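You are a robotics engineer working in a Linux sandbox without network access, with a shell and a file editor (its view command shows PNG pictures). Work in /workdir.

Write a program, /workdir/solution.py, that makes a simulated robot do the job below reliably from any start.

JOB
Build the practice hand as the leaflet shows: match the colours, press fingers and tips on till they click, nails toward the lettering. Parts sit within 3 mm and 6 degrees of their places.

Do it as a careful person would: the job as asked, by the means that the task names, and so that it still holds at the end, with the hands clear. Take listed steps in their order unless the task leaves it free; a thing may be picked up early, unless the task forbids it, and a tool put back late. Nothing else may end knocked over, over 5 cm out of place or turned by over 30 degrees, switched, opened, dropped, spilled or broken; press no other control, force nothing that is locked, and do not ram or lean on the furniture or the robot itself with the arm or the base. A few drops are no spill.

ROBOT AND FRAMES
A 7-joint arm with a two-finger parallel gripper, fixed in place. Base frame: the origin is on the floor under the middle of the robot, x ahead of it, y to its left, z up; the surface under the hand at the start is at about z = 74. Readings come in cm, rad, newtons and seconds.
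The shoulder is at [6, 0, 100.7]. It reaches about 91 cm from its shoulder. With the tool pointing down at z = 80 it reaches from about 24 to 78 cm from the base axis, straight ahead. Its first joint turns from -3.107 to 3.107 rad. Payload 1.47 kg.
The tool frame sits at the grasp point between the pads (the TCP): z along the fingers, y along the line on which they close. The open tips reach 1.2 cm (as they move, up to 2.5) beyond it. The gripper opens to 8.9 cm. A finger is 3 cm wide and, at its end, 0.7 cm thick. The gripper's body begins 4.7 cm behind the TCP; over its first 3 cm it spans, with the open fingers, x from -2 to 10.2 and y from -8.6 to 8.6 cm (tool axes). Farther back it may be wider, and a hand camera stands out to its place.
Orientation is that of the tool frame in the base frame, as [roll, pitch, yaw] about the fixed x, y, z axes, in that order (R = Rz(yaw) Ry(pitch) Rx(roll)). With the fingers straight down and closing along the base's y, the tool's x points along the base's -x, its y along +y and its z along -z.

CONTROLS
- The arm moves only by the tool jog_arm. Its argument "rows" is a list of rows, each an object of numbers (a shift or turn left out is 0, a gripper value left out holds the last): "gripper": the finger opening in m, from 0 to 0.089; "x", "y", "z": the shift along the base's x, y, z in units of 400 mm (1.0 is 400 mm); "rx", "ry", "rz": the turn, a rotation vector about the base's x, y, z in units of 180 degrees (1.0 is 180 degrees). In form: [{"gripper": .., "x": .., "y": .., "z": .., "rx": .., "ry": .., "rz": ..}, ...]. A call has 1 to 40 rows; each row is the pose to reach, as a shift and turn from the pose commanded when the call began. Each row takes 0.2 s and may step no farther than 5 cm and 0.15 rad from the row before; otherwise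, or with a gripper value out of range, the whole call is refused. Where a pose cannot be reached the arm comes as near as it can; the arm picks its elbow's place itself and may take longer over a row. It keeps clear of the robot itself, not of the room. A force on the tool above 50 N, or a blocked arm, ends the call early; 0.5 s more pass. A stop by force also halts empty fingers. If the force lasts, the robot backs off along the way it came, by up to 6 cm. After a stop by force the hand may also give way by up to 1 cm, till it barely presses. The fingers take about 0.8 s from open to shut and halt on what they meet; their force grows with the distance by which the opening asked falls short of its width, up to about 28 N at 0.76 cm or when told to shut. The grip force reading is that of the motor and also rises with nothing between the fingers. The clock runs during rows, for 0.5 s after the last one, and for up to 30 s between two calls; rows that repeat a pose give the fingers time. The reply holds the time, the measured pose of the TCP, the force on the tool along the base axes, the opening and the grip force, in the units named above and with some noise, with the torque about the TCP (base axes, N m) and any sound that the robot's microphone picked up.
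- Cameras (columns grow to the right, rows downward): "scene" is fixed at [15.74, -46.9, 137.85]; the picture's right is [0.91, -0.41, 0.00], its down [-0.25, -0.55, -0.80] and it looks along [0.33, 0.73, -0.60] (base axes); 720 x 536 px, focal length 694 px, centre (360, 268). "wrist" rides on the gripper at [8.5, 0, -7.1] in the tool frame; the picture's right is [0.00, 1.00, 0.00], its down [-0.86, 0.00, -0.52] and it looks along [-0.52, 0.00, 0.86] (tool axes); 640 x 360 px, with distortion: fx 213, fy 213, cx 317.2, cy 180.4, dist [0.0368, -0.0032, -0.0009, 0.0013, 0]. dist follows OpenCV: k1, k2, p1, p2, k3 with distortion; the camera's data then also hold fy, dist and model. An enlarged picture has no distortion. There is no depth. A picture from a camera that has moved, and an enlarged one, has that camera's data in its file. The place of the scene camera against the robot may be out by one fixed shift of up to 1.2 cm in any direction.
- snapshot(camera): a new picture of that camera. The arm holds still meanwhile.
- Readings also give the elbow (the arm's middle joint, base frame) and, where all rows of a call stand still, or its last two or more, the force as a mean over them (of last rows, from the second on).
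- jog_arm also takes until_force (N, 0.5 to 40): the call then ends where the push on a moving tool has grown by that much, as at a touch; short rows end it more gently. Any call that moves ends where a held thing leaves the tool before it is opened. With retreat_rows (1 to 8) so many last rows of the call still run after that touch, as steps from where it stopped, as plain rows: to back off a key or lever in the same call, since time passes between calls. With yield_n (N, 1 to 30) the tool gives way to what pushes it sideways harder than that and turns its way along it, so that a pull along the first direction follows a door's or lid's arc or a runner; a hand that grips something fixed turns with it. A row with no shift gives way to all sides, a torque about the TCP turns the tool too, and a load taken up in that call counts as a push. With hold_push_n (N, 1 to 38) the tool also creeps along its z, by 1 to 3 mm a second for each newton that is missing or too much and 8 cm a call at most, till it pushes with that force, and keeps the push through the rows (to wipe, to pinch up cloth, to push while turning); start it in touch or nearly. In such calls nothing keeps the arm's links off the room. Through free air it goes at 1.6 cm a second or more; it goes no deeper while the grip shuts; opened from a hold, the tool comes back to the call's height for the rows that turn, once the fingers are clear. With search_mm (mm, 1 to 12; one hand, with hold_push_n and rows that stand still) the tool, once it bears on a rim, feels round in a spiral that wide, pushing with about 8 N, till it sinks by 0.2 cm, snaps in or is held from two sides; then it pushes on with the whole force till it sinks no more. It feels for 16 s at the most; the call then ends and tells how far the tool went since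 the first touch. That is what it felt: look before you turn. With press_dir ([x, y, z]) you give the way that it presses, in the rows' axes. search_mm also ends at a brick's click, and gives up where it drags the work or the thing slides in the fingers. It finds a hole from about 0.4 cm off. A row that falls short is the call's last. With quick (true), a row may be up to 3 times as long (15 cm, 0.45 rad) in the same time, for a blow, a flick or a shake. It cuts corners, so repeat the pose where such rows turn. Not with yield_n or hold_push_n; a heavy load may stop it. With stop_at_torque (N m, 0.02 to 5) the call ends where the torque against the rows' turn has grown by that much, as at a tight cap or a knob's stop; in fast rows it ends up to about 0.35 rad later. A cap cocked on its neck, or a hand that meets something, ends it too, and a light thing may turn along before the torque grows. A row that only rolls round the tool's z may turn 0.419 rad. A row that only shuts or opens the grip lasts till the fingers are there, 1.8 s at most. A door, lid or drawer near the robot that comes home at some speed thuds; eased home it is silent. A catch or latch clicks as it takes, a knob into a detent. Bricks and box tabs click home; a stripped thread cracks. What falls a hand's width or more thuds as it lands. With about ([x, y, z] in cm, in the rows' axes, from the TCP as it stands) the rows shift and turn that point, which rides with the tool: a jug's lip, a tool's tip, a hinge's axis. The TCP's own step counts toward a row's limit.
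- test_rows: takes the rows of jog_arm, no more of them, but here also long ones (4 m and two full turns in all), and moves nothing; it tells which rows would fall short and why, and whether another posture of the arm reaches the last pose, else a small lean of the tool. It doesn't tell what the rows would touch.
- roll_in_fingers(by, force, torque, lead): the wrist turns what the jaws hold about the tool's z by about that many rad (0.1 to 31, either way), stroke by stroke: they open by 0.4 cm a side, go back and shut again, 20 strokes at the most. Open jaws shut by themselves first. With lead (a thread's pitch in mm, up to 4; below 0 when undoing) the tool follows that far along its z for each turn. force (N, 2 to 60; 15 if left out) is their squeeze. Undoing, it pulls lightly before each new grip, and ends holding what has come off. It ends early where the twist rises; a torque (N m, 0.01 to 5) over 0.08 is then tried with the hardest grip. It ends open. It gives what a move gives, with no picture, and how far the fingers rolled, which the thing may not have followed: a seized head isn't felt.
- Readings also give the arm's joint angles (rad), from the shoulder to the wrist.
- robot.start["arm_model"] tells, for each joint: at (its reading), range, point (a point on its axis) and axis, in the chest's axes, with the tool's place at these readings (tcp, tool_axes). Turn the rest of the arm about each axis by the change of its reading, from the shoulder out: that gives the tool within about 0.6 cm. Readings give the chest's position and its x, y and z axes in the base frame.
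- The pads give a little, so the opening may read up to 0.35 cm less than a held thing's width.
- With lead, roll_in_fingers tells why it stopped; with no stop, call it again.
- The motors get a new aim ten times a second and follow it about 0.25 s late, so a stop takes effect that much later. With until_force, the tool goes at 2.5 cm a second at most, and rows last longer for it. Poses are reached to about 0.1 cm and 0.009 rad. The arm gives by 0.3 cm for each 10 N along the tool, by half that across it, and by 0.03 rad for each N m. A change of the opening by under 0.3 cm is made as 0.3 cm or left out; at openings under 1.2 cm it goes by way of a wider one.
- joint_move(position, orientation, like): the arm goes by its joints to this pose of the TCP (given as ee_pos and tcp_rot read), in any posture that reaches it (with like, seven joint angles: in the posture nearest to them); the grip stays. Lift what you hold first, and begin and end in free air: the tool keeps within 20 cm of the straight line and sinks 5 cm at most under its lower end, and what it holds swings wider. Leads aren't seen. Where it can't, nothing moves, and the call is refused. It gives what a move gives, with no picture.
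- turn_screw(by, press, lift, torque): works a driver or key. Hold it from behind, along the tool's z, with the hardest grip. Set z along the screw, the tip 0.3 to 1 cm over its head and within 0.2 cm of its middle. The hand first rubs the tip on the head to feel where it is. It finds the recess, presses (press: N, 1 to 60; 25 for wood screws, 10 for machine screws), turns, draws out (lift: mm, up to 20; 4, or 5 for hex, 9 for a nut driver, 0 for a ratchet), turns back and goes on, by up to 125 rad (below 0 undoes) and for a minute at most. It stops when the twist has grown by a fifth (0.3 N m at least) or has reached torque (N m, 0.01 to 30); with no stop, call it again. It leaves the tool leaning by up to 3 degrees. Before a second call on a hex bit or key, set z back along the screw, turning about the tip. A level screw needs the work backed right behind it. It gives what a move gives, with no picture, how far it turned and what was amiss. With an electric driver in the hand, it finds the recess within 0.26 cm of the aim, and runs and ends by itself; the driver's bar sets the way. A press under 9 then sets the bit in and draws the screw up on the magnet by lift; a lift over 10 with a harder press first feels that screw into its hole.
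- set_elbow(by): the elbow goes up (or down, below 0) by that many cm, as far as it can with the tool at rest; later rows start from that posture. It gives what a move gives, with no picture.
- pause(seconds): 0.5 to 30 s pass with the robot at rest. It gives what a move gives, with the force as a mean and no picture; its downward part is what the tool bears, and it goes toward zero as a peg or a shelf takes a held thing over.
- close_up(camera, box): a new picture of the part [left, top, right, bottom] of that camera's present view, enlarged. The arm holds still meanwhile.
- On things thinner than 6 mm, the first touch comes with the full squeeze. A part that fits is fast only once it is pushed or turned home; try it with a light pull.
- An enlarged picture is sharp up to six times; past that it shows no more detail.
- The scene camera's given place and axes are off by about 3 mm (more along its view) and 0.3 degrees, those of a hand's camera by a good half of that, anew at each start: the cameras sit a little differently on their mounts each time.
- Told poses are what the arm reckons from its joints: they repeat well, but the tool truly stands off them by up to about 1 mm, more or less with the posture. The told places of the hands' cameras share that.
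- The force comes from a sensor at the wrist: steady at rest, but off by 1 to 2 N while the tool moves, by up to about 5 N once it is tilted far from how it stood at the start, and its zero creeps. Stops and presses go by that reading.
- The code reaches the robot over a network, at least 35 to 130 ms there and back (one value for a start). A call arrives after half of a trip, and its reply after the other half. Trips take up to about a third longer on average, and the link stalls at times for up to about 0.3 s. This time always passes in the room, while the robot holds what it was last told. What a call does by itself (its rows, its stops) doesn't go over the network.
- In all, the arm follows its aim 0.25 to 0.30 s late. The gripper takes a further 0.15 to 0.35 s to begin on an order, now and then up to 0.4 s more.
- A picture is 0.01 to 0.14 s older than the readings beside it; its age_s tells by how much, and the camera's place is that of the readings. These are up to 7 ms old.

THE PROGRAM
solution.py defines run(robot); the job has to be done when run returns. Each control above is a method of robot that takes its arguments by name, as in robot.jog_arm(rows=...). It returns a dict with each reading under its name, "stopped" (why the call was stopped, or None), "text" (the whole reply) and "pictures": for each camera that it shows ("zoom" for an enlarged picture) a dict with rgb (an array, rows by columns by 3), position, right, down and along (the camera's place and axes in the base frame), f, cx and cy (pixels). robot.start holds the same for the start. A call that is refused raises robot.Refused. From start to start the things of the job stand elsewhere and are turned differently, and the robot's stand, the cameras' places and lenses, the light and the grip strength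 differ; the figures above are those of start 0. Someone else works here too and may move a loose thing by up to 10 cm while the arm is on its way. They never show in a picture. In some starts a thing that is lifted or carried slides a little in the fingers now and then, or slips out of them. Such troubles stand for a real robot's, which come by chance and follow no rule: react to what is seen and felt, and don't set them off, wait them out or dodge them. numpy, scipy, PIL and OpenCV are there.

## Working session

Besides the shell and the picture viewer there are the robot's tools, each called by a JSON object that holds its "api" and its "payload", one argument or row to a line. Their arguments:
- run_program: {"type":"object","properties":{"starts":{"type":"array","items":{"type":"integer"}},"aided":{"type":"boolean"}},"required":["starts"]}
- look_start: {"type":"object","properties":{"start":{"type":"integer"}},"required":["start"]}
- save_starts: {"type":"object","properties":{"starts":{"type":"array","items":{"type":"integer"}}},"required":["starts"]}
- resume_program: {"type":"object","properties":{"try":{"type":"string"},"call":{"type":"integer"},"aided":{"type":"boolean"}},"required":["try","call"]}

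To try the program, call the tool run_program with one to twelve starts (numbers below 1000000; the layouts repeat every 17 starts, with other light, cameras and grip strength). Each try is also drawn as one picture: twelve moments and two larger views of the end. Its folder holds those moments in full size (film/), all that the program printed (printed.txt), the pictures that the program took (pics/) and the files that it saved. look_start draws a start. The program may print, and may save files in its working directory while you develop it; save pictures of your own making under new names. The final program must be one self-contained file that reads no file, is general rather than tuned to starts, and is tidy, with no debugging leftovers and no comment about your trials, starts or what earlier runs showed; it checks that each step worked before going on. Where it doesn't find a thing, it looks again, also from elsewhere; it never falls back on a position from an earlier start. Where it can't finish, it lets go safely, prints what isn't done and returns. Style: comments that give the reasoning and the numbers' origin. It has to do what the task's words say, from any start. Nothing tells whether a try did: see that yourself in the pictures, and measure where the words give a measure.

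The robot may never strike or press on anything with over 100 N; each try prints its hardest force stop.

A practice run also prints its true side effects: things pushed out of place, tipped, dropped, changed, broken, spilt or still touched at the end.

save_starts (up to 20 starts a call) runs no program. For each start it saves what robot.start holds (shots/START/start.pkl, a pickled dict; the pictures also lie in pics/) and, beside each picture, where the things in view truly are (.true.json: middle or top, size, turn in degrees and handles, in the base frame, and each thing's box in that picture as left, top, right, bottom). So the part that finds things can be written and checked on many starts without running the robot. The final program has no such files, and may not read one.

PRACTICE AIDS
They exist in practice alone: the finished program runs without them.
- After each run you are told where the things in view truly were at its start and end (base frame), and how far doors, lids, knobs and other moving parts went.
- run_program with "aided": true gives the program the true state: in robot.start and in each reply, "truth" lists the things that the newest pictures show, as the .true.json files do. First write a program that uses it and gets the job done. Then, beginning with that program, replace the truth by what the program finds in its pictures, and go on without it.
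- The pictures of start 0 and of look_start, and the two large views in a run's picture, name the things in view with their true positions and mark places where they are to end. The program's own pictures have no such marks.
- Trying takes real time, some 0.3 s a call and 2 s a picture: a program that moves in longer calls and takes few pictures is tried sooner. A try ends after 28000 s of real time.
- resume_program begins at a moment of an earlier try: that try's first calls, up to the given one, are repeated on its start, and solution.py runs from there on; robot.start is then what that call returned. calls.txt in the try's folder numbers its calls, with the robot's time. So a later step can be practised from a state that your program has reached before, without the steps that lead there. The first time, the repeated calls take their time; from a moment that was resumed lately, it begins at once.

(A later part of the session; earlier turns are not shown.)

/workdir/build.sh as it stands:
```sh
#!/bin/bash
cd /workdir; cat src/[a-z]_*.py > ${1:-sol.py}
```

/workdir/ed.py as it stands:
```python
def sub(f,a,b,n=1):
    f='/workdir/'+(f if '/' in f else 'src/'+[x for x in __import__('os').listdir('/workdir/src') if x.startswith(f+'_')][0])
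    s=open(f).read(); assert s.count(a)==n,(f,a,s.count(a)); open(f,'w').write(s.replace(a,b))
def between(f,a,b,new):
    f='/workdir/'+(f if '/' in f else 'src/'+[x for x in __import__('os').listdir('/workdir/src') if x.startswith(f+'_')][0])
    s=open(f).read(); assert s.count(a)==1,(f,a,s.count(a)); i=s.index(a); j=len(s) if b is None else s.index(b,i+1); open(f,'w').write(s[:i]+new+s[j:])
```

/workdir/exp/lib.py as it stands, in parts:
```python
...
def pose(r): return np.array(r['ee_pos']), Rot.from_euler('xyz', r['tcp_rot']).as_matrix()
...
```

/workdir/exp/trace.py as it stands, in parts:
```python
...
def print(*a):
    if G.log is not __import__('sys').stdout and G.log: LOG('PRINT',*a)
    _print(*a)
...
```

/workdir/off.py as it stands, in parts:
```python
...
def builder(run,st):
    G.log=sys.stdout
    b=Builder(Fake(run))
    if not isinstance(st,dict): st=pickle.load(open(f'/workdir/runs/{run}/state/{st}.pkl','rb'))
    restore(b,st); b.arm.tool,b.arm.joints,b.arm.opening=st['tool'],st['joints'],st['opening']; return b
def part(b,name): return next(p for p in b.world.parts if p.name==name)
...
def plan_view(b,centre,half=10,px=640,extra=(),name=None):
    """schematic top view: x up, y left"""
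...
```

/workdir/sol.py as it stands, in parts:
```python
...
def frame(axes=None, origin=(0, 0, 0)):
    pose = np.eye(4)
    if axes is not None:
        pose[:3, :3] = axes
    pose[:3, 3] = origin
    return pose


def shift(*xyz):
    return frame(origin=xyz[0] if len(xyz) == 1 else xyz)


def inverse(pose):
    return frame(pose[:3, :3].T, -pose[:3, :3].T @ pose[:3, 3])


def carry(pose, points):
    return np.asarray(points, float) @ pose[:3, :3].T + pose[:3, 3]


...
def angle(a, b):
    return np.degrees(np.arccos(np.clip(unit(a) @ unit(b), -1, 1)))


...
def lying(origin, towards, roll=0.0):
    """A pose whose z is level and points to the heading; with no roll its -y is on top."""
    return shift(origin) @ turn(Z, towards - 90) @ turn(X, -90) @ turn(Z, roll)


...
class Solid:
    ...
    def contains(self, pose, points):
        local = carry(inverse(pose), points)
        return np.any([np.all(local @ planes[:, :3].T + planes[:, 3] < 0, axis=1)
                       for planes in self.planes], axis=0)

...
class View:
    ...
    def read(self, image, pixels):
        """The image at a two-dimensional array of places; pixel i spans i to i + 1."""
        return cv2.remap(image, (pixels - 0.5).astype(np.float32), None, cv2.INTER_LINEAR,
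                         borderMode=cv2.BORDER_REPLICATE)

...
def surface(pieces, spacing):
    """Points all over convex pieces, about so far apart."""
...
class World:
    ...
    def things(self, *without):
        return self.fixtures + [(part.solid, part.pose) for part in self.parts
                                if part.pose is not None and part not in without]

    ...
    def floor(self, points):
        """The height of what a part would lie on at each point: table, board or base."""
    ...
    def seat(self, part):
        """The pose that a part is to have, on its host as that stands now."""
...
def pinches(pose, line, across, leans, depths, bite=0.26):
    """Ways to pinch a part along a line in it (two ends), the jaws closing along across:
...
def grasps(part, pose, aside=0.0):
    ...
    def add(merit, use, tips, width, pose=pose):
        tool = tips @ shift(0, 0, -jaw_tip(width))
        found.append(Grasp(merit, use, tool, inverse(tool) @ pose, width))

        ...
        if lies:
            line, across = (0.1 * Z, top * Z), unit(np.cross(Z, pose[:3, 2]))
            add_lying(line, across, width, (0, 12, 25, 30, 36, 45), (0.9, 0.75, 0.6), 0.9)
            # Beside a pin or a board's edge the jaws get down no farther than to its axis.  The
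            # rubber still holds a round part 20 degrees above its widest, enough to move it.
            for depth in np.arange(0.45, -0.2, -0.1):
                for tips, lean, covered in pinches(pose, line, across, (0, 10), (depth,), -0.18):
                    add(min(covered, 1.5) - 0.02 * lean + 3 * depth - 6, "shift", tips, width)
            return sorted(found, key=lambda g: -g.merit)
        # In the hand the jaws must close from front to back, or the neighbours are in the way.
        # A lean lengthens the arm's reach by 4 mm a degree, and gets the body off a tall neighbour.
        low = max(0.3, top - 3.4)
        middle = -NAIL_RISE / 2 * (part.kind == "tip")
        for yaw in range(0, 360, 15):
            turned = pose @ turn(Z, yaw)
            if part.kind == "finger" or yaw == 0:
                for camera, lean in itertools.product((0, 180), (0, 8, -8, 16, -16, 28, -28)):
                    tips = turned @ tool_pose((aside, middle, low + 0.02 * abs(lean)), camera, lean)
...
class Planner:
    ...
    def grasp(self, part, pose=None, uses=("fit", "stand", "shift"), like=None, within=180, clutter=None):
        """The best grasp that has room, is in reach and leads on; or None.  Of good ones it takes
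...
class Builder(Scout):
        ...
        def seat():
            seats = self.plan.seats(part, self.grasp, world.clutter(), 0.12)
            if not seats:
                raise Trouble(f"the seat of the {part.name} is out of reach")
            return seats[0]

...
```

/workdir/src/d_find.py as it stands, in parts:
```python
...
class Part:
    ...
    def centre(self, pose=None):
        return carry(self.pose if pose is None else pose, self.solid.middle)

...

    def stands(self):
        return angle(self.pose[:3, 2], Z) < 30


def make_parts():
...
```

View /workdir/view/a.png

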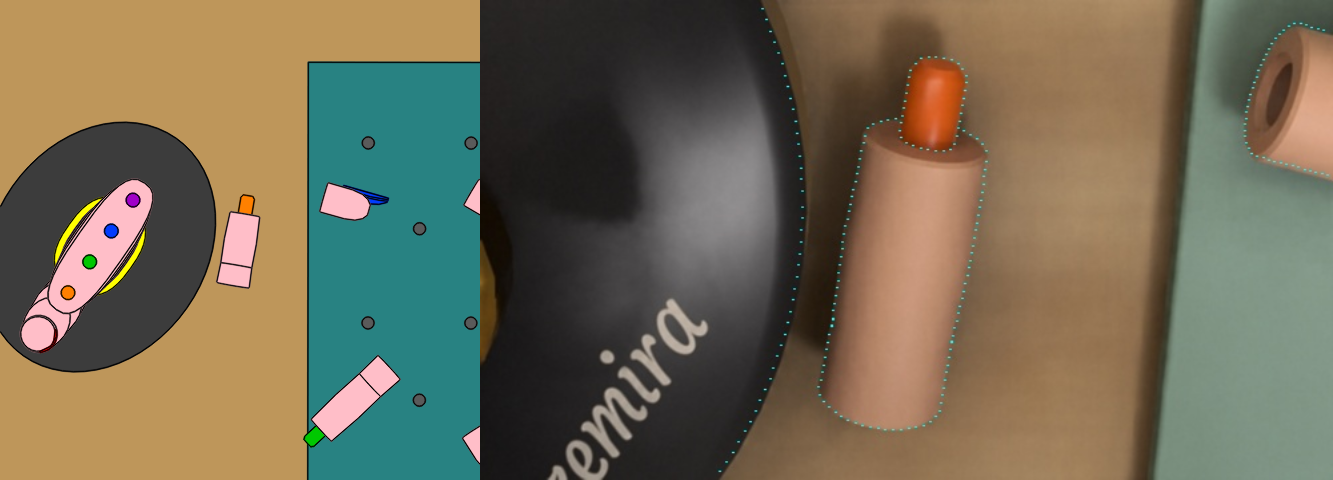

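```bash
cd /workdir && cat > /tmp/e7.py <<'E'
from ed import *
sub('h','''            return sorted(found, key=lambda g: -g.merit)
        # In the hand''','''            # Alongside something taller it is taken by its ends: by the nail, if that is in the way.
            level = frame(np.column_stack([across, pose[:3, 2], np.cross(across, pose[:3, 2])]), pose[:3, 3])
            for tips, lean, covered in pinches(level, (-0.3 * X, 0.3 * X), pose[:3, 2], (0, 15, 30, 45), (0.6, 0.8)):
                x, y, z = carry(inverse(tips) @ pose, part.solid.points).T
                ends = y[(np.abs(x) < 1.6) & (z < 0)]
                add(covered - 0.02 * lean - 0.3 * abs(x.mean()) - 5.5 - (part.kind == "tip"), "shift",
                    tips @ shift(0, (ends.min() + ends.max()) / 2, 0), np.ptp(ends))
            return sorted(found, key=lambda g: -g.merit)
        # In the hand''')
sub('d','''    def stands(self):
        return angle(self.pose[:3, 2], Z) < 30

''','')
E
./x /tmp/e7.py; sed -n 22,36p src/d_find.py; ./build.sh; cat > /tmp/v.py <<'E'
exec(open('/workdir/off.py').read())
import time
b=builder('033_start189',471); b.arm.aim=b.arm.tool; p=part(b,'orange finger')
t=time.time(); g=b.plan.grasp(p); print(g.use,g.merit,g.width,g.opening,angle(g.tool[:3,2],-Z),time.time()-t)
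# coverage: random lying parts around the base at several build stages
rng=np.random.default_rng(1); w=b.world
from collections import Counter
names=['red finger','red tip','orange finger','green finger','blue finger','purple finger','orange tip','green tip','blue tip','purple tip']
for q in w.parts[3:]: q.pose=None; q.built=False
res=Counter(); bad=[]
for name in names:
    p=part(b,name)
    for k in range(12):
        while True:
            a=rng.uniform(0,2*np.pi); r=rng.uniform(0.5,1.45)
            at=carry(w.base.pose,[7.75*r*np.cos(a),6.2*r*np.sin(a),0]); at[2]=w.floor(at)
            P=lying(at,rng.uniform(0,360),rng.choice([0,110,-110,180]))
            P=shift(at[0]-p.centre(P)[0],at[1]-p.centre(P)[1],at[2]-carry(P,p.solid.points)[:,2].min())@P
            pts=carry(P,surface(p.solid.corners,0.3)); 
            if r<1: P=shift(max(0,(w.floor(pts)-pts[:,2]).max())*Z)@P; pts=carry(P,surface(p.solid.corners,0.3))
            if (pts[:,2]-w.floor(pts)).min()<-0.05 or 0.9<r<1.05: continue
            if any(s.contains(T,pts).any() for s,T in w.things(p,w.base)): continue
            break
        p.pose=P; p.misses=[]; g=b.plan.grasp(p)
        kind='none' if g is None else g.use+('L' if g.width>2.5 else '')
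        res['on' if r<1 else 'off',kind]+=1
        if g is None: bad.append(plan_view(b,w.base.centre(),13,260)); print(name,'r %.2f'%r)
    p.pose=w.seat(p); p.built=True
print(res)
while len(bad)%6: bad.append(bad[0]*0)
cv2.imwrite('/workdir/view/a.png',np.vstack([np.hstack(bad[i:i+6]) for i in range(0,min(len(bad),24),6)]))
E
time ./x /tmp/v.py
```

```text
            if own:
                extremes = corners[np.unique(np.argmax(block(*[(-1, 0, 1)] * 3) @ corners.T, axis=1))]
                self.probes.setdefault(own, []).extend(0.85 * extremes + 0.15 * corners.mean(0))

    def centre(self, pose=None):
        return carry(self.pose if pose is None else pose, self.solid.middle)

    def forget(self):
        self.pose, self.last = None, self.centre()


def make_parts():
    """The parts in the order of the leaflet."""
    def both(colours):
        return ([Part("finger", c, finger_solid(c)) for c in colours]
shift -5.576276409422937 5.3 6.5 1.4483200338580633 3.7523281574249268
red finger r 0.81
red finger r 0.75
red tip r 0.69
red tip r 1.16
red tip r 0.78
orange finger r 0.87
orange finger r 1.18
green finger r 0.74
green finger r 0.70
green finger r 0.69
green finger r 1.29
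purple finger r 0.80
purple finger r 0.62
orange tip r 0.67
orange tip r 0.72
orange tip r 0.54
orange tip r 0.85
orange tip r 0.74
orange tip r 0.72
green tip r 0.65
green tip r 1.29
green tip r 1.40
blue tip r 1.38
blue tip r 0.73
blue tip r 0.57
blue tip r 0.64
blue tip r 0.81
blue tip r 0.87
blue tip r 0.68
blue tip r 0.70
blue tip r 0.56
purple tip r 1.39
purple tip r 1.30
purple tip r 0.63
purple tip r 0.68
Counter({('on', 'shift'): 31, ('on', 'none'): 27, ('off', 'shift'): 18, ('off', 'stand'): 11, ('on', 'shiftL'): 10, ('on', 'stand'): 8, ('off', 'none'): 8, ('off', 'shiftL'): 7})
real	3m37.098s
user	3m34.217s
sys	0m0.519s
```

```bash
cd /workdir; ls; wc -l src/*; cat mk.sh; cat build.sh
```

```text
ba.py
bench_a.py
bench_b.py
bench_p.py
build.sh
dev.py
dots.py
ed.py
exp
lg.sh
meas.py
mk.sh
mont.py
off.py
pics
runs
shots
sm.sh
sol.py
solution.py
src
src_bak1
src_bak2
src_bak3
src_bak4
src_bak5
start0
t.py
t1.py
t10.py
t11.py
t2.py
t3.py
t4.py
t5.py
t6.py
t7.py
t8.py
t9.py
view
x
    83 src/a_head.py
   208 src/b_shapes.py
   246 src/c_vision.py
   261 src/d_find.py
    63 src/e_arm.py
   123 src/f_robot.py
   222 src/g_room.py
   417 src/h_plan.py
   298 src/i_scout.py
   400 src/j_build.py
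  2321 total
#!/bin/bash
# mk.sh [STOP part name] [resume run] [call]: dev build with tracing into solution.py
cd /workdir; ./build.sh; 
( cat sol.py exp/trace.py; echo "STOP='$1'"; echo "FAULT=${FAULT:-None}"; if [ -n "$2" ]; then echo "RESUME=('$2',$3)"; else echo "RESUME=None"; fi ) > solution.py; python3 -c "import ast;ast.parse(open('solution.py').read())"
#!/bin/bash
cd /workdir; cat src/[a-z]_*.py > ${1:-sol.py}
```

```bash
cd /workdir; cat src/a_head.py src/b_shapes.py src/c_vision.py
```

```text
"""Builds the practice hand of the leaflet: ring, palm, thumb, its tip, fingers, tips.

Units are cm, degrees and newtons; a pose is a 4 x 4 matrix in the robot's base frame.
"""
import functools
import itertools
from collections import Counter, namedtuple

import cv2
import numpy as np
from scipy.spatial import ConvexHull
from scipy.spatial.transform import Rotation

X, Y, Z = np.eye(3)


# ---------------------------------------------------------------- poses

def turn(axis, degrees):
    """The pose that turns about a unit axis through the origin."""
    return frame(cv2.Rodrigues(np.radians(degrees) * np.asarray(axis, float))[0])


def frame(axes=None, origin=(0, 0, 0)):
    pose = np.eye(4)
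    if axes is not None:
        pose[:3, :3] = axes
    pose[:3, 3] = origin
    return pose


def shift(*xyz):
    return frame(origin=xyz[0] if len(xyz) == 1 else xyz)


def inverse(pose):
    return frame(pose[:3, :3].T, -pose[:3, :3].T @ pose[:3, 3])


def carry(pose, points):
    return np.asarray(points, float) @ pose[:3, :3].T + pose[:3, 3]


def unit(vector):
    return vector / np.maximum(np.linalg.norm(vector, axis=-1, keepdims=True), 1e-12)


def rotvec(axes):
    return Rotation.from_matrix(axes[:3, :3]).as_rotvec()


def heading(vector):
    return np.degrees(np.arctan2(vector[1], vector[0]))


def angle(a, b):
    return np.degrees(np.arccos(np.clip(unit(a) @ unit(b), -1, 1)))


def apart(a, b):
    return np.linalg.norm(a[:3, 3] - b[:3, 3])


def twist(a, b):
    return np.degrees(np.linalg.norm(rotvec(inverse(a) @ b)))


def wrap(degrees):
    return (degrees + 180) % 360 - 180


def nudge(pose, step, about):
    """The pose shifted by step[:3] and turned by the rotation vector step[3:] about a point."""
    return shift(about + step[:3]) @ frame(cv2.Rodrigues(step[3:])[0]) @ shift(-about) @ pose


def upright(origin, yaw):
    return shift(origin) @ turn(Z, yaw)


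def lying(origin, towards, roll=0.0):
    """A pose whose z is level and points to the heading; with no roll its -y is on top."""
    return shift(origin) @ turn(Z, towards - 90) @ turn(X, -90) @ turn(Z, roll)


# ---------------------------------------------------------------- shapes

class Solid:
    """A rigid shape: a union of convex pieces (colour, corners), and sharp edges on its faces
    (start, end, the face's normal) that show within its outline.  Its outline is trusted
    from the height lowest up."""

    def __init__(self, pieces, creases=(), lowest=-np.inf):
        self.lowest = lowest
        self.colours = [colour for colour, _ in pieces]
        self.corners = [np.asarray(corners, float) for _, corners in pieces]
        self.creases = list(creases)
        self.planes = [np.unique(ConvexHull(c).equations.round(4), axis=0).astype(np.float32)
                       for c in self.corners]
        self.balls = [(c.mean(0), np.linalg.norm(c - c.mean(0), axis=1).max())
                      for c in self.corners]
        self.points = np.vstack(self.corners)
        self.middle = (self.points.min(0) + self.points.max(0)) / 2
        self.radius = np.linalg.norm(self.points - self.middle, axis=1).max()

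    def contains(self, pose, points):
        local = carry(inverse(pose), points)
        return np.any([np.all(local @ planes[:, :3].T + planes[:, 3] < 0, axis=1)
                       for planes in self.planes], axis=0)

    def cast(self, pose, eye, rays):
        """How far each unit ray goes till it meets the shape, and which piece it meets."""
        eye, rays = carry(inverse(pose), eye), rays @ pose[:3, :3]
        depth, met = np.full(len(rays), np.inf), np.full(len(rays), -1)
        for piece, (planes, (centre, radius)) in enumerate(zip(self.planes, self.balls)):
            along = rays @ (centre - eye)
            near = np.flatnonzero(np.sum((centre - eye) ** 2) - along ** 2 < radius ** 2)
            if not len(near):
                continue
            slope = rays[near].astype(np.float32) @ planes[:, :3].T
            slope[np.abs(slope) < 1e-7] = 1e-7
            reach = -(planes[:, :3] @ eye + planes[:, 3]).astype(np.float32) / slope
            enter = np.where(slope < 0, reach, -np.inf).max(1)
            leave = np.where(slope > 0, reach, np.inf).min(1)
            hit = (enter < leave) & (enter > 0) & (enter < depth[near])
            depth[near[hit]], met[near[hit]] = enter[hit], piece
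        return depth, met


def oval(z, a, b=None, x=0.0, power=2.0, count=24):
    """A level ring of points; a power over 2 makes it squarer than an ellipse."""
    t = np.arange(count) * 2 * np.pi / count
    c, s = (np.sign(v) * np.abs(v) ** (2 / power) for v in (np.cos(t), np.sin(t)))
    return np.column_stack([x + a * c, (a if b is None else b) * s, np.full(count, float(z))])


def block(xs, ys, zs):
    return np.array(list(itertools.product(xs, ys, zs)), float)


def loft(colour, rings):
    return [(colour, np.vstack(pair)) for pair in zip(rings, rings[1:])]


def rectangle(a, b, z, normal):
    corners = np.array([[a, b, z], [-a, b, z], [-a, -b, z], [a, -b, z]], float)
    return [(corners[i - 1], corners[i], normal) for i in range(4)]


def peg(colour, x, z, radius=None, height=None):
    radius, height = radius or PEG_RADIUS, height or PEG_HEIGHT
    return colour, np.vstack([oval(z, radius, x=x, count=16),
                              oval(z + height - PEG_CHAMFER[1], radius, x=x, count=16),
                              oval(z + height, radius - PEG_CHAMFER[0], x=x, count=16)])


# The kit's sizes, measured in enlarged pictures.  Each part has its origin in the middle of
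# its underside and z up as it is built in; the nails and the lettering face -y.
COLOURS = ("red", "orange", "green", "blue", "purple")
PEG_RADIUS, PEG_HEIGHT, PEG_CHAMFER = 0.4, 1.1, (0.11, 0.16)
FINGER_LENGTH = dict(red=2.2, orange=4.2, green=5.4, blue=4.7, purple=2.83)
FINGER_RADII = dict(red=(1.075, 1.0), orange=(0.96, 0.88), green=(0.96, 0.88),
                    blue=(0.96, 0.88), purple=(0.87, 0.81))      # at the foot and at the top
FINGER_SWELL = (-0.02, 0.04)           # off that taper at 0.28 and 0.62 of the length
TIP_RADIUS = dict(red=1.01, orange=0.89, green=0.89, blue=0.89, purple=0.815)
TIP_PROFILE = ((0.05, 1.0), (1.5, 0.99), (2.11, 0.886), (2.51, 0.66), (2.73, 0.354))
NAIL_OUTLINE = ((0.94, 0.51), (1.2, 0.76), (1.8, 0.725), (2.6, 0.785), (3.22, 0.63), (3.64, 0.32))
NAIL_RISE, NAIL_BEND, NAIL_THICK = 0.1, 0.585, 0.08
PALM_PEGS = dict(red=(-6.2, 5.6), orange=(-3.3, 9.0), green=(-1.1, 9.0),
                 blue=(1.1, 9.0), purple=(3.3, 9.0))              # x and z of their feet
PALM_PROFILE = ((0.0, 2.5, 1.8), (1.2, 2.46, 1.79), (2.3, 2.7, 1.73), (3.5, 3.26, 1.7),
                (5.3, 4.1, 1.6), (7.55, 4.5, 1.45), (9.0, 4.47, 1.13))     # z and the half axes
PALM_POWER = 2.85
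STUMP_PROFILE = ((1.87, -2.2, 0.96, 1.14), (3.55, -4.4, 1.6, 1.35), (4.75, -5.48, 1.6, 1.27),
                 (5.6, -6.18, 1.13, 1.1))                         # z, x, and the half axes
RING_SIZE, RING_POWER = (2.9, 2.2, 1.4), 2.6
RING_PROFILE = ((0.0, 0.13), (0.3, 0.0), (1.1, 0.0), (1.4, 0.13))          # z and the inset
SLOT = (1.15, 0.55)
BASE_SIZE, BASE_CROWN = (7.75, 6.2, 1.5), 1.8      # its top is domed
POST, POST_CHAMFER = (1.1, 0.5, 5.4), (0.15, 0.22)
BOARD_THICK = 0.8
# The two boards: half sizes, and their pins' places, radius and height.
BOARDS = (((9.5, 12.5), [(x, y) for x in (-6, 0, 6) for y in (7.8, -2.7)]
           + [(x, y) for x in (-3, 3) for y in (2.8, -7.2)], 0.35, 0.8),
          ((9.0, 10.0), [(1.0, 4.5)], 0.5, 1.6))


def finger_solid(colour):
    length, (foot, top) = FINGER_LENGTH[colour], FINGER_RADII[colour]
    waist, knuckle = (oval(s * length, foot + (top - foot) * s + swell)
                      for s, swell in zip((0.28, 0.62), FINGER_SWELL))
    return Solid([("skin", np.vstack([oval(0, foot - 0.04), oval(0.05, foot), waist])),
                  ("skin", np.vstack([waist, knuckle, oval(length - 0.05, top),
                                      oval(length, top - 0.04)])),
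                  peg(colour, 0, length)])


def tip_solid(colour):
    r = TIP_RADIUS[colour]
    body = np.vstack([oval(0, r - 0.04)] + [oval(z, r * k) for z, k in TIP_PROFILE])

    def nail_line(across):
        return [[across * half * r, -r - NAIL_RISE + inner + NAIL_BEND * r * (across * half) ** 2, z]
                for z, half in NAIL_OUTLINE for inner in (0, NAIL_THICK)]

    return Solid([("skin", body)] + loft(colour, [nail_line(t) for t in np.linspace(-1, 1, 5)]))


def palm_solid():
    return Solid(loft("skin", [oval(z, a, b, power=PALM_POWER, count=32)
                               for z, a, b in PALM_PROFILE])
                 + loft("skin", [oval(z, a, b, x) for z, x, a, b in STUMP_PROFILE])
                 + [peg(colour, x, z) for colour, (x, z) in PALM_PEGS.items()])


def ring_solid():
    a, b, height = RING_SIZE
    rings = [oval(z, a - inset, b - inset, power=RING_POWER, count=40) for z, inset in RING_PROFILE]
    # The lower half of the polished rim mirrors what the ring lies on.
    return Solid([("gold", np.vstack(rings))], rectangle(*SLOT, height, Z), lowest=height / 2)


def base_solid():
    a, b, height = BASE_SIZE
    x, y, top = POST
    c, drop = POST_CHAMFER
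    disc = np.vstack([oval(0, a - 0.3, b - 0.3, count=64), oval(height, a, b, count=64),
                      oval(BASE_CROWN, 0.4 * a, 0.4 * b)])
    post = np.vstack([block((-x, x), (-y, y), (BASE_CROWN, top - drop)),
                      block((c - x, x - c), (c - y, y - c), (top,))])
    return Solid([("black", disc), (None, post)],
                 rectangle(x - c, y - c, top, Z) + rectangle(x, y, top - drop, Z))


def board_solid(half_sizes):
    a, b = half_sizes
    return Solid([("board", block((-a, a), (-b, b), (0, BOARD_THICK)))])


def pins_solid(places, radius, height):
    return Solid([(None, peg(None, x, BOARD_THICK, radius, height)[1] + [0, y, 0]) for x, y in places])


def leaflet_solid():
    """A tent card with its origin in the middle of its front edge."""
    return Solid([("white", [(x, y, z) for x in (-21, 21) for y, z in ((0, 0), (13.4, 26.5), (19.3, 0))])])


# The jaws in the tool frame, from enlarged pictures: a rubber pad on a plate with a rib behind.
# Each layer: half width, from and to (out from the pad's face), set-back at the tip, rounding.
JAW_LAYERS = ((1.465, 0.0, 0.2, 0.11, 0.28), (1.58, 0.2, 0.7, 0.0, 0.34), (0.8, 0.7, 1.35, 0.95, 0.02))
JAW_LENGTH, JAW_LINK, JAW_PIVOT = 4.1, 5.45, (0.93, -2.95)


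def jaw_tip(opening):
    """How far the tips reach beyond the TCP: the jaws swing on parallel links."""
    return JAW_PIVOT[1] + np.sqrt(JAW_LINK ** 2 - (opening / 2 - JAW_PIVOT[0]) ** 2)


def jaws_solid(opening):
    tip, pieces = jaw_tip(opening), []
    for side, (half, inner, outer, back, r) in itertools.product((-1, 1), JAW_LAYERS):
        edge = [(half, tip - JAW_LENGTH)] + [(half - r + r * np.cos(t), tip - back - r + r * np.sin(t))
                                             for t in np.radians([0, 30, 60, 90])]
        pieces.append(("black" if half > 1 else None, [(x * sign, side * (opening / 2 + y), z) for x, z in edge
                                 for sign in (-1, 1) for y in (inner, outer)]))
    return Solid(pieces, lowest=tip - 2.5)


def hand_pieces(opening):
    """The rest of the hand in the tool frame, as convex pieces with 2 mm to spare."""
    swing = np.degrees(np.arcsin((opening / 2 - JAW_PIVOT[0]) / JAW_LINK))
    tip, half = jaw_tip(opening), opening / 2
    knuckle = carry(shift(0, 3.5, -8.8) @ turn(X, -swing),
                    [[0, -1.5, 0], [0, 1.3, -0.5], [0, 3.0, 4.4], [0, 2.6, 5.2], [0, -1.5, 6.0]])[:, 1:]
    finger = [(half + 0.3, tip - 3.4), (half + 1.9, tip - 3.4), (half + 3.4, tip - 5.2),
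              (half + 0.3, tip - 6.0)]
    links = [np.array([(x, side * y, z) for y, z in profile for x in (-1.6, 1.6)])
             for side in (-1, 1) for profile in (knuckle, finger)]
    body = np.vstack([block((-2.3, 2.3), (-5.2, 5.2), (-4.5,)), block((-3.9, 3.9), (-5.2, 5.2), (-15,))])
    box = block((-5.6, -3.0), (-1.8, 1.8), (-7.7, -12.1))
    camera = np.array([(x, y, -z) for x, z in ((7.1, 7.4), (9.5, 6.1), (11.1, 8.8), (8.8, 10.2))
                       for y in (-1.6, 1.6)])
    bracket = np.vstack([block((8.5,), (-1, 1), (-8.3, -10.3)), block((3.0,), (-1, 1), (-12, -14.2))])
    flange = np.vstack([oval(z, 4.3, 6.2, count=12) for z in (-15, -19)])
    return links + [body, box, camera, bracket, flange]


def knuckles_solid(opening):
    """The links and the body behind the jaws, which hide a part of the hand camera's view."""
    return Solid([(None, piece) for piece in hand_pieces(opening)[:5]])


# ---------------------------------------------------------------- pictures

def ramp(value, low, high):
    """0 at low, 1 at high (either may be the greater one)."""
    return np.clip((value - low) / (high - low), 0, 1)


class View:
    """An undistorted picture with its camera's pose (x right, y down, z along).  The gains undo
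    the camera's colour cast; hand lists what rode with the camera, as (solid, pose)."""

    def __init__(self, picture, pose, gains=(1, 1, 1), hand=()):
        raw = cv2.GaussianBlur(picture["rgb"].astype(np.float32), (0, 0), 0.7)
        self.rgb, self.clipped = raw * np.float32(gains), ramp(raw[..., 0], 232, 250)
        self.hand = list(hand)
        self.shaded = 0.0         # how far an edge counts without its colour, 0 to 1
        self.pose, self.eye = pose, pose[:3, 3]
        self.f, self.centre = picture["f"], np.array([picture["cx"], picture["cy"]])
        self.size = np.array(self.rgb.shape[1::-1])
        self.maps = {}

    def project(self, points):
        local = (np.asarray(points, float) - self.eye) @ self.pose[:3, :3]
        return self.centre + self.f * local[..., :2] / np.maximum(local[..., 2:], 1e-3)

    def rays(self, pixels):
        flat = (np.asarray(pixels, float) - self.centre) / self.f
        return unit(np.concatenate([flat, np.ones_like(flat[..., :1])], -1)) @ self.pose[:3, :3].T

    def on_level(self, pixels, z):
        rays = self.rays(pixels)
        return self.eye + rays * (z - self.eye[2]) / np.minimum(rays[..., 2:], -1e-3)

    def scale(self, point):
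        """Pixels to the cm at a point."""
        return self.f / max((point - self.eye) @ self.pose[:3, 2], 1e-3)

    def shows(self, pixels, margin=0):
        return np.all((pixels >= margin) & (pixels < self.size - margin), axis=-1)

    def read(self, image, pixels):
        """The image at a two-dimensional array of places; pixel i spans i to i + 1."""
        return cv2.remap(image, (pixels - 0.5).astype(np.float32), None, cv2.INTER_LINEAR,
                         borderMode=cv2.BORDER_REPLICATE)

    def logs(self):
        if "logs" not in self.maps:
            self.maps["logs"] = cv2.split(np.log(cv2.GaussianBlur(self.rgb, (0, 0), 0.7) + 6))
        return self.maps["logs"]

    def balance(self):
        """Gives the green boards their usual colour, if they show, and returns the gains.  They
        are known by how their colour ratios differ from the commonest ones, the wood's."""
        r, g, b = self.logs()
        u, v, lit = r - g, g - b, g > 4.2
        counts, us, vs = np.histogram2d(u[lit], v[lit], (60, 50), ((0, 0.6), (0.2, 0.7)))
        i, j = np.unravel_index(cv2.GaussianBlur(counts, (0, 0), 1.5).argmax(), counts.shape)
        board = (np.hypot(u - us[i] + 0.38, v - vs[j] + 0.22) < 0.11) & lit
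        board = cv2.erode(board.astype(np.uint8), np.ones((3, 3))) > 0
        if board.sum() < 1500:
            return np.ones(3)
        gains = np.array([114, 135, 118]) / np.median(self.rgb[board], axis=0)
        self.rgb, self.maps = self.rgb * np.float32(gains), {}
        return gains

    def share(self, colour):
        """How surely each pixel has a colour, 0 to 1.  The ratios u = ln(R/G) and v = ln(G/B)
        do not change with shade; the limits lie between the materials' measured clusters."""
        if colour not in self.maps:
            r, g, b = self.logs()
            u, v = r - g, g - b
            # Skin is pinker than wood by 0.13.  Where the red clips, the blue alone tells.
            pink = np.maximum(u - 0.7 * v, self.clipped * (0.34 - v))
            lit = ramp(np.maximum(np.maximum(r, g), b), 3.3, 3.7)
            rules = dict(
                red=lambda: (ramp(u, 0.5, 0.75), ramp(v / (abs(u) + 0.01), 0.5, 0.3),
                             ramp(v, -0.45, -0.25), lit),
                orange=lambda: (ramp(u - 0.12 * v, 0.42, 0.56), lit,
                                ramp(v / (abs(u) + 0.01), 0.3, 0.5)),
                green=lambda: (ramp(u, 0.05, -0.1), ramp(v - u, 0.45, 0.7), ramp(v, 0.15, 0.3)),
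                blue=lambda: (ramp(v, -0.05, -0.3), ramp(u, 0.15, 0.0)),
                purple=lambda: (ramp(v, -0.02, -0.25), ramp(u, 0.05, 0.2),
                                ramp(u + 2 * v, 0.6, 0.3)),
                gold=lambda: (ramp(v - u, 0.2, 0.4), ramp(v, 0.45, 0.6), ramp(u, -0.12, -0.02)),
                board=lambda: (ramp(u, 0.02, -0.08), ramp(v - u, 0.7, 0.45), ramp(v, -0.1, 0.03)),
                skin=lambda: (ramp(pink, 0.03, 0.1), ramp(u, 0.7, 0.5), ramp(v, -0.02, 0.1),
                              ramp(r, 3.9, 4.3)),
                wood=lambda: (ramp(abs(u - 0.7 * v), 0.16, 0.08), ramp(v, 0.15, 0.25),
                              ramp(v, 0.75, 0.6), ramp(r, 3.9, 4.3)),
                white=lambda: (ramp(abs(u - 0.04), 0.12, 0.08), ramp(abs(v - 0.06), 0.17, 0.1),
                               ramp(g, 4.2, 4.5)),
                black=lambda: (np.maximum(ramp(r, 4.4, 4.0), ramp(v, 0.22, 0.12)
                                          * ramp(abs(u - 0.04), 0.13, 0.08)),))
            self.maps[colour] = np.prod(rules[colour](), axis=0)
        return self.maps[colour]

    def blobs(self, colour, least):
        """Pixel lists of a colour's patches of so many pixels at least, the largest first."""
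        count, labels, stats, _ = cv2.connectedComponentsWithStats(
            (self.share(colour) > 0.5).astype(np.uint8))
        order = [i for i in 1 + np.argsort(-stats[1:, 4]) if stats[i, 4] >= least]
        return [np.argwhere(labels == i)[:, ::-1] + 0.5 for i in order[:20]]


def first_met(things, eye, rays):
    """Depth and colour of what each ray meets first among things, given as (solid, pose)."""
    depth, colours = np.full(len(rays), np.inf), np.full(len(rays), "", object)
    for solid, pose in things:
        to = carry(pose, solid.middle) - eye
        if np.any(to @ to - (rays @ to) ** 2 < solid.radius ** 2):
            reach, piece = solid.cast(pose, eye, rays)
            nearer = reach < depth
            depth[nearer] = reach[nearer]
            colours[nearer] = np.array(solid.colours, object)[piece[nearer]]
    return depth, colours


def outline(solid, pose, view, others=()):
    """Points (in the solid's frame) at which its edges should show in a view, with their
    outward normals in the picture and the colour within ("" for a crease)."""
    spacing = max(3.0, view.scale(carry(pose, solid.middle)) * min(solid.radius, 4) / 25)
    points, normals, colours = [], [], []

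    def along(corners, pixels, colour):
        steps = np.diff(pixels, axis=0)
        lengths = np.linalg.norm(steps, axis=1)
        ends = np.cumsum(lengths)
        at = np.arange(spacing / 2, ends[-1], max(spacing, ends[-1] / 300))
        edge = np.searchsorted(ends, at)
        part = 1 - (ends[edge] - at) / lengths[edge]
        points.append(corners[edge] + part[:, None] * (corners[edge + 1] - corners[edge]))
        normals.append(unit(steps[edge][:, ::-1] * [1, -1]))
        colours.extend([colour] * len(at))

    for colour, corners in zip(solid.colours, solid.corners):
        if colour:
            pixels = view.project(carry(pose, corners))
            hull = cv2.convexHull(pixels.astype(np.float32), returnPoints=False)[:, 0]
            hull = np.append(hull, hull[0])
            along(corners[hull], pixels[hull], colour)
    for start, end, normal in solid.creases:
        if unit(view.eye - carry(pose, start)) @ pose[:3, :3] @ normal > 0.2:
            ends = np.array([0.9 * start + 0.1 * end, 0.1 * start + 0.9 * end])
            along(ends, view.project(carry(pose, ends)), "")
    points, normals, colours = np.vstack(points), np.vstack(normals), np.array(colours, object)
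    pixels = view.project(carry(pose, points))
    keep = view.shows(pixels, 4) & (points[:, 2] > solid.lowest)
    points, normals, colours, pixels = points[keep], normals[keep], colours[keep], pixels[keep]
    # An edge shows where its own colour lies just within it, and neither that colour nor
    # anything nearer lies just beyond it.
    away = np.linalg.norm(carry(pose, points) - view.eye, axis=1)
    rays = view.rays(np.vstack([pixels - normals, pixels + 1.5 * normals]))
    depth, met = (a.reshape(2, -1) for a in first_met([(solid, pose), *others, *view.hand], view.eye, rays))
    edge = (met[0] == colours) & (met[1] != colours) & (depth[1] > away - 0.12)
    keep = np.where(colours == "", depth.min(0) > away - 0.4, edge & (depth[0] > away - 1.5))
    return points[keep], normals[keep], colours[keep]


def find_edges(view, pixels, normals, colours, reach, scale):
    """How far out along each normal the edge lies, within reach pixels (nan where none)."""
    width = 2 + int(scale > 50)
    # A body's rim takes on the colour of its surroundings: look up to 1.2 mm within it.
    within = width + 1 + int(0.12 * scale)
    steps = np.arange(-int(reach) - within - width, int(reach) + 3 * width + 1)
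    places = pixels[:, None] + steps[:, None] * normals[:, None]
    rgb = view.read(view.rgb, places)

    def sides(profile):
        sums = np.cumsum(profile, axis=1)
        means = (sums[:, width:] - sums[:, :-width]) / width
        return means[:, :-width], means[:, width:]

    middles = steps[width:-width] + 0.5
    change = np.linalg.norm(np.subtract(*sides(np.sqrt(rgb))), axis=2)
    score = change / (change + 0.7)
    for colour in set(colours) - {""}:
        own = colours == colour
        inner, outer = sides(view.read(view.share(colour), places[own]))
        inner = cv2.dilate(inner, np.ones((1, within)), anchor=(within - 1, 0))
        outer = cv2.erode(outer, np.ones((1, width)), anchor=(0, 0))
        score[own] *= view.shaded + (1 - view.shaded) * np.maximum(inner - outer, 0)
    score *= (1 - 0.4 * (middles / (reach + 1)) ** 2) * (np.abs(middles) <= reach + 0.5)
    best = score.argmax(1)
    # The colours tell which edge it is; the steepest change beside it tells just where.
    close = np.clip(best[:, None] + np.arange(-2, 3), 0, len(middles) - 1)
    weight = np.linalg.norm(np.subtract(*sides(rgb)), axis=2)[np.arange(len(best))[:, None], close]
    weight = np.maximum(weight - 0.6 * weight.max(1, keepdims=True), 1e-6)
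    offset = (weight * middles[close]).sum(1) / weight.sum(1)
    found = score.max(1) > np.where(colours == "", 0.35, 0.15)
    return np.where(found & view.shows(pixels + offset[:, None] * normals, 2), offset, np.nan)


def fit(solid, pose, views, prior, others=(), reaches=(0.5, 0.35, 0.2, 0.12, 0.08)):
    """Moves a solid till its edges lie on those of the views.  prior(pose) gives what is known
    beforehand, as errors in standard deviations.  Returns the pose and the share of the edges
    that were found in place (the mean over its colours, so that a peg counts as a body does)."""
    for reach in (*reaches, None):
        about = carry(pose, solid.middle)
        rows, errors, hits = [], [], {}
        for view in views:
            scale = view.scale(about)
            if not view.shows(view.project(about), -scale * solid.radius) or scale > 1000:
                continue
            points, normals, colours = outline(solid, pose, view, others)
            if len(points) < 8:
                continue
            points = carry(pose, points)
            pixels = view.project(points)
            span = max(2.0, (reach or reaches[-1]) * scale)
            offset = find_edges(view, pixels, normals, colours, span, scale)
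            found = np.isfinite(offset)
            offset = np.nan_to_num(offset)
            for colour in set(colours):
                good = found & (np.abs(offset) < max(1.5, 0.05 * scale))
                hits.setdefault(colour, []).extend(good[colours == colour])
            slope = np.stack([np.sum((view.project(points + 0.01 * axis) - pixels) * normals, 1)
                              for axis in (X, Y, Z)], 1) / 0.01
            # Errors of neighbouring points go together: a view counts as 30 points, each good
            # to half a pixel and 0.1 mm, or to a part of the span while that is wide.
            sigma = 0.5 + 0.01 * scale + 0.1 * span
            weight = found * np.sqrt(30 / max(len(points), 30) / (1 + (3 * offset / span) ** 2))
            rows.append(np.hstack([slope, np.cross(points - about, slope)]) * weight[:, None] / sigma)
            errors.append(offset * weight / sigma)
        if not rows:
            return pose, 0.0
        if reach is None:
            counts = np.sqrt([len(h) for h in hits.values()])
            return pose, float(np.average([np.mean(h) for h in hits.values()], weights=counts))
        known = prior(pose)
        rows.append(np.stack([prior(nudge(pose, 1e-4 * e, about)) - known for e in np.eye(6)], 1) / 1e-4)
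        lever = min(3, solid.radius / 2)
        rows.append(np.diag([1, 1, 1, lever, lever, lever]) / reach)     # no leaps beyond what was searched
        errors += [-known, np.zeros(6)]
        pose = nudge(pose, np.linalg.lstsq(np.vstack(rows), np.hstack(errors), rcond=None)[0], about)


def near(guess, cm, degrees):
    """A prior: the pose is within so many cm and degrees of a guess, along the guess's axes."""
    back = inverse(guess)

    def prior(pose):
        local = back @ pose
        return np.hstack([local[:3, 3] / cm, np.degrees(cv2.Rodrigues(local[:3, :3])[0][:, 0]) / degrees])
    return prior
```

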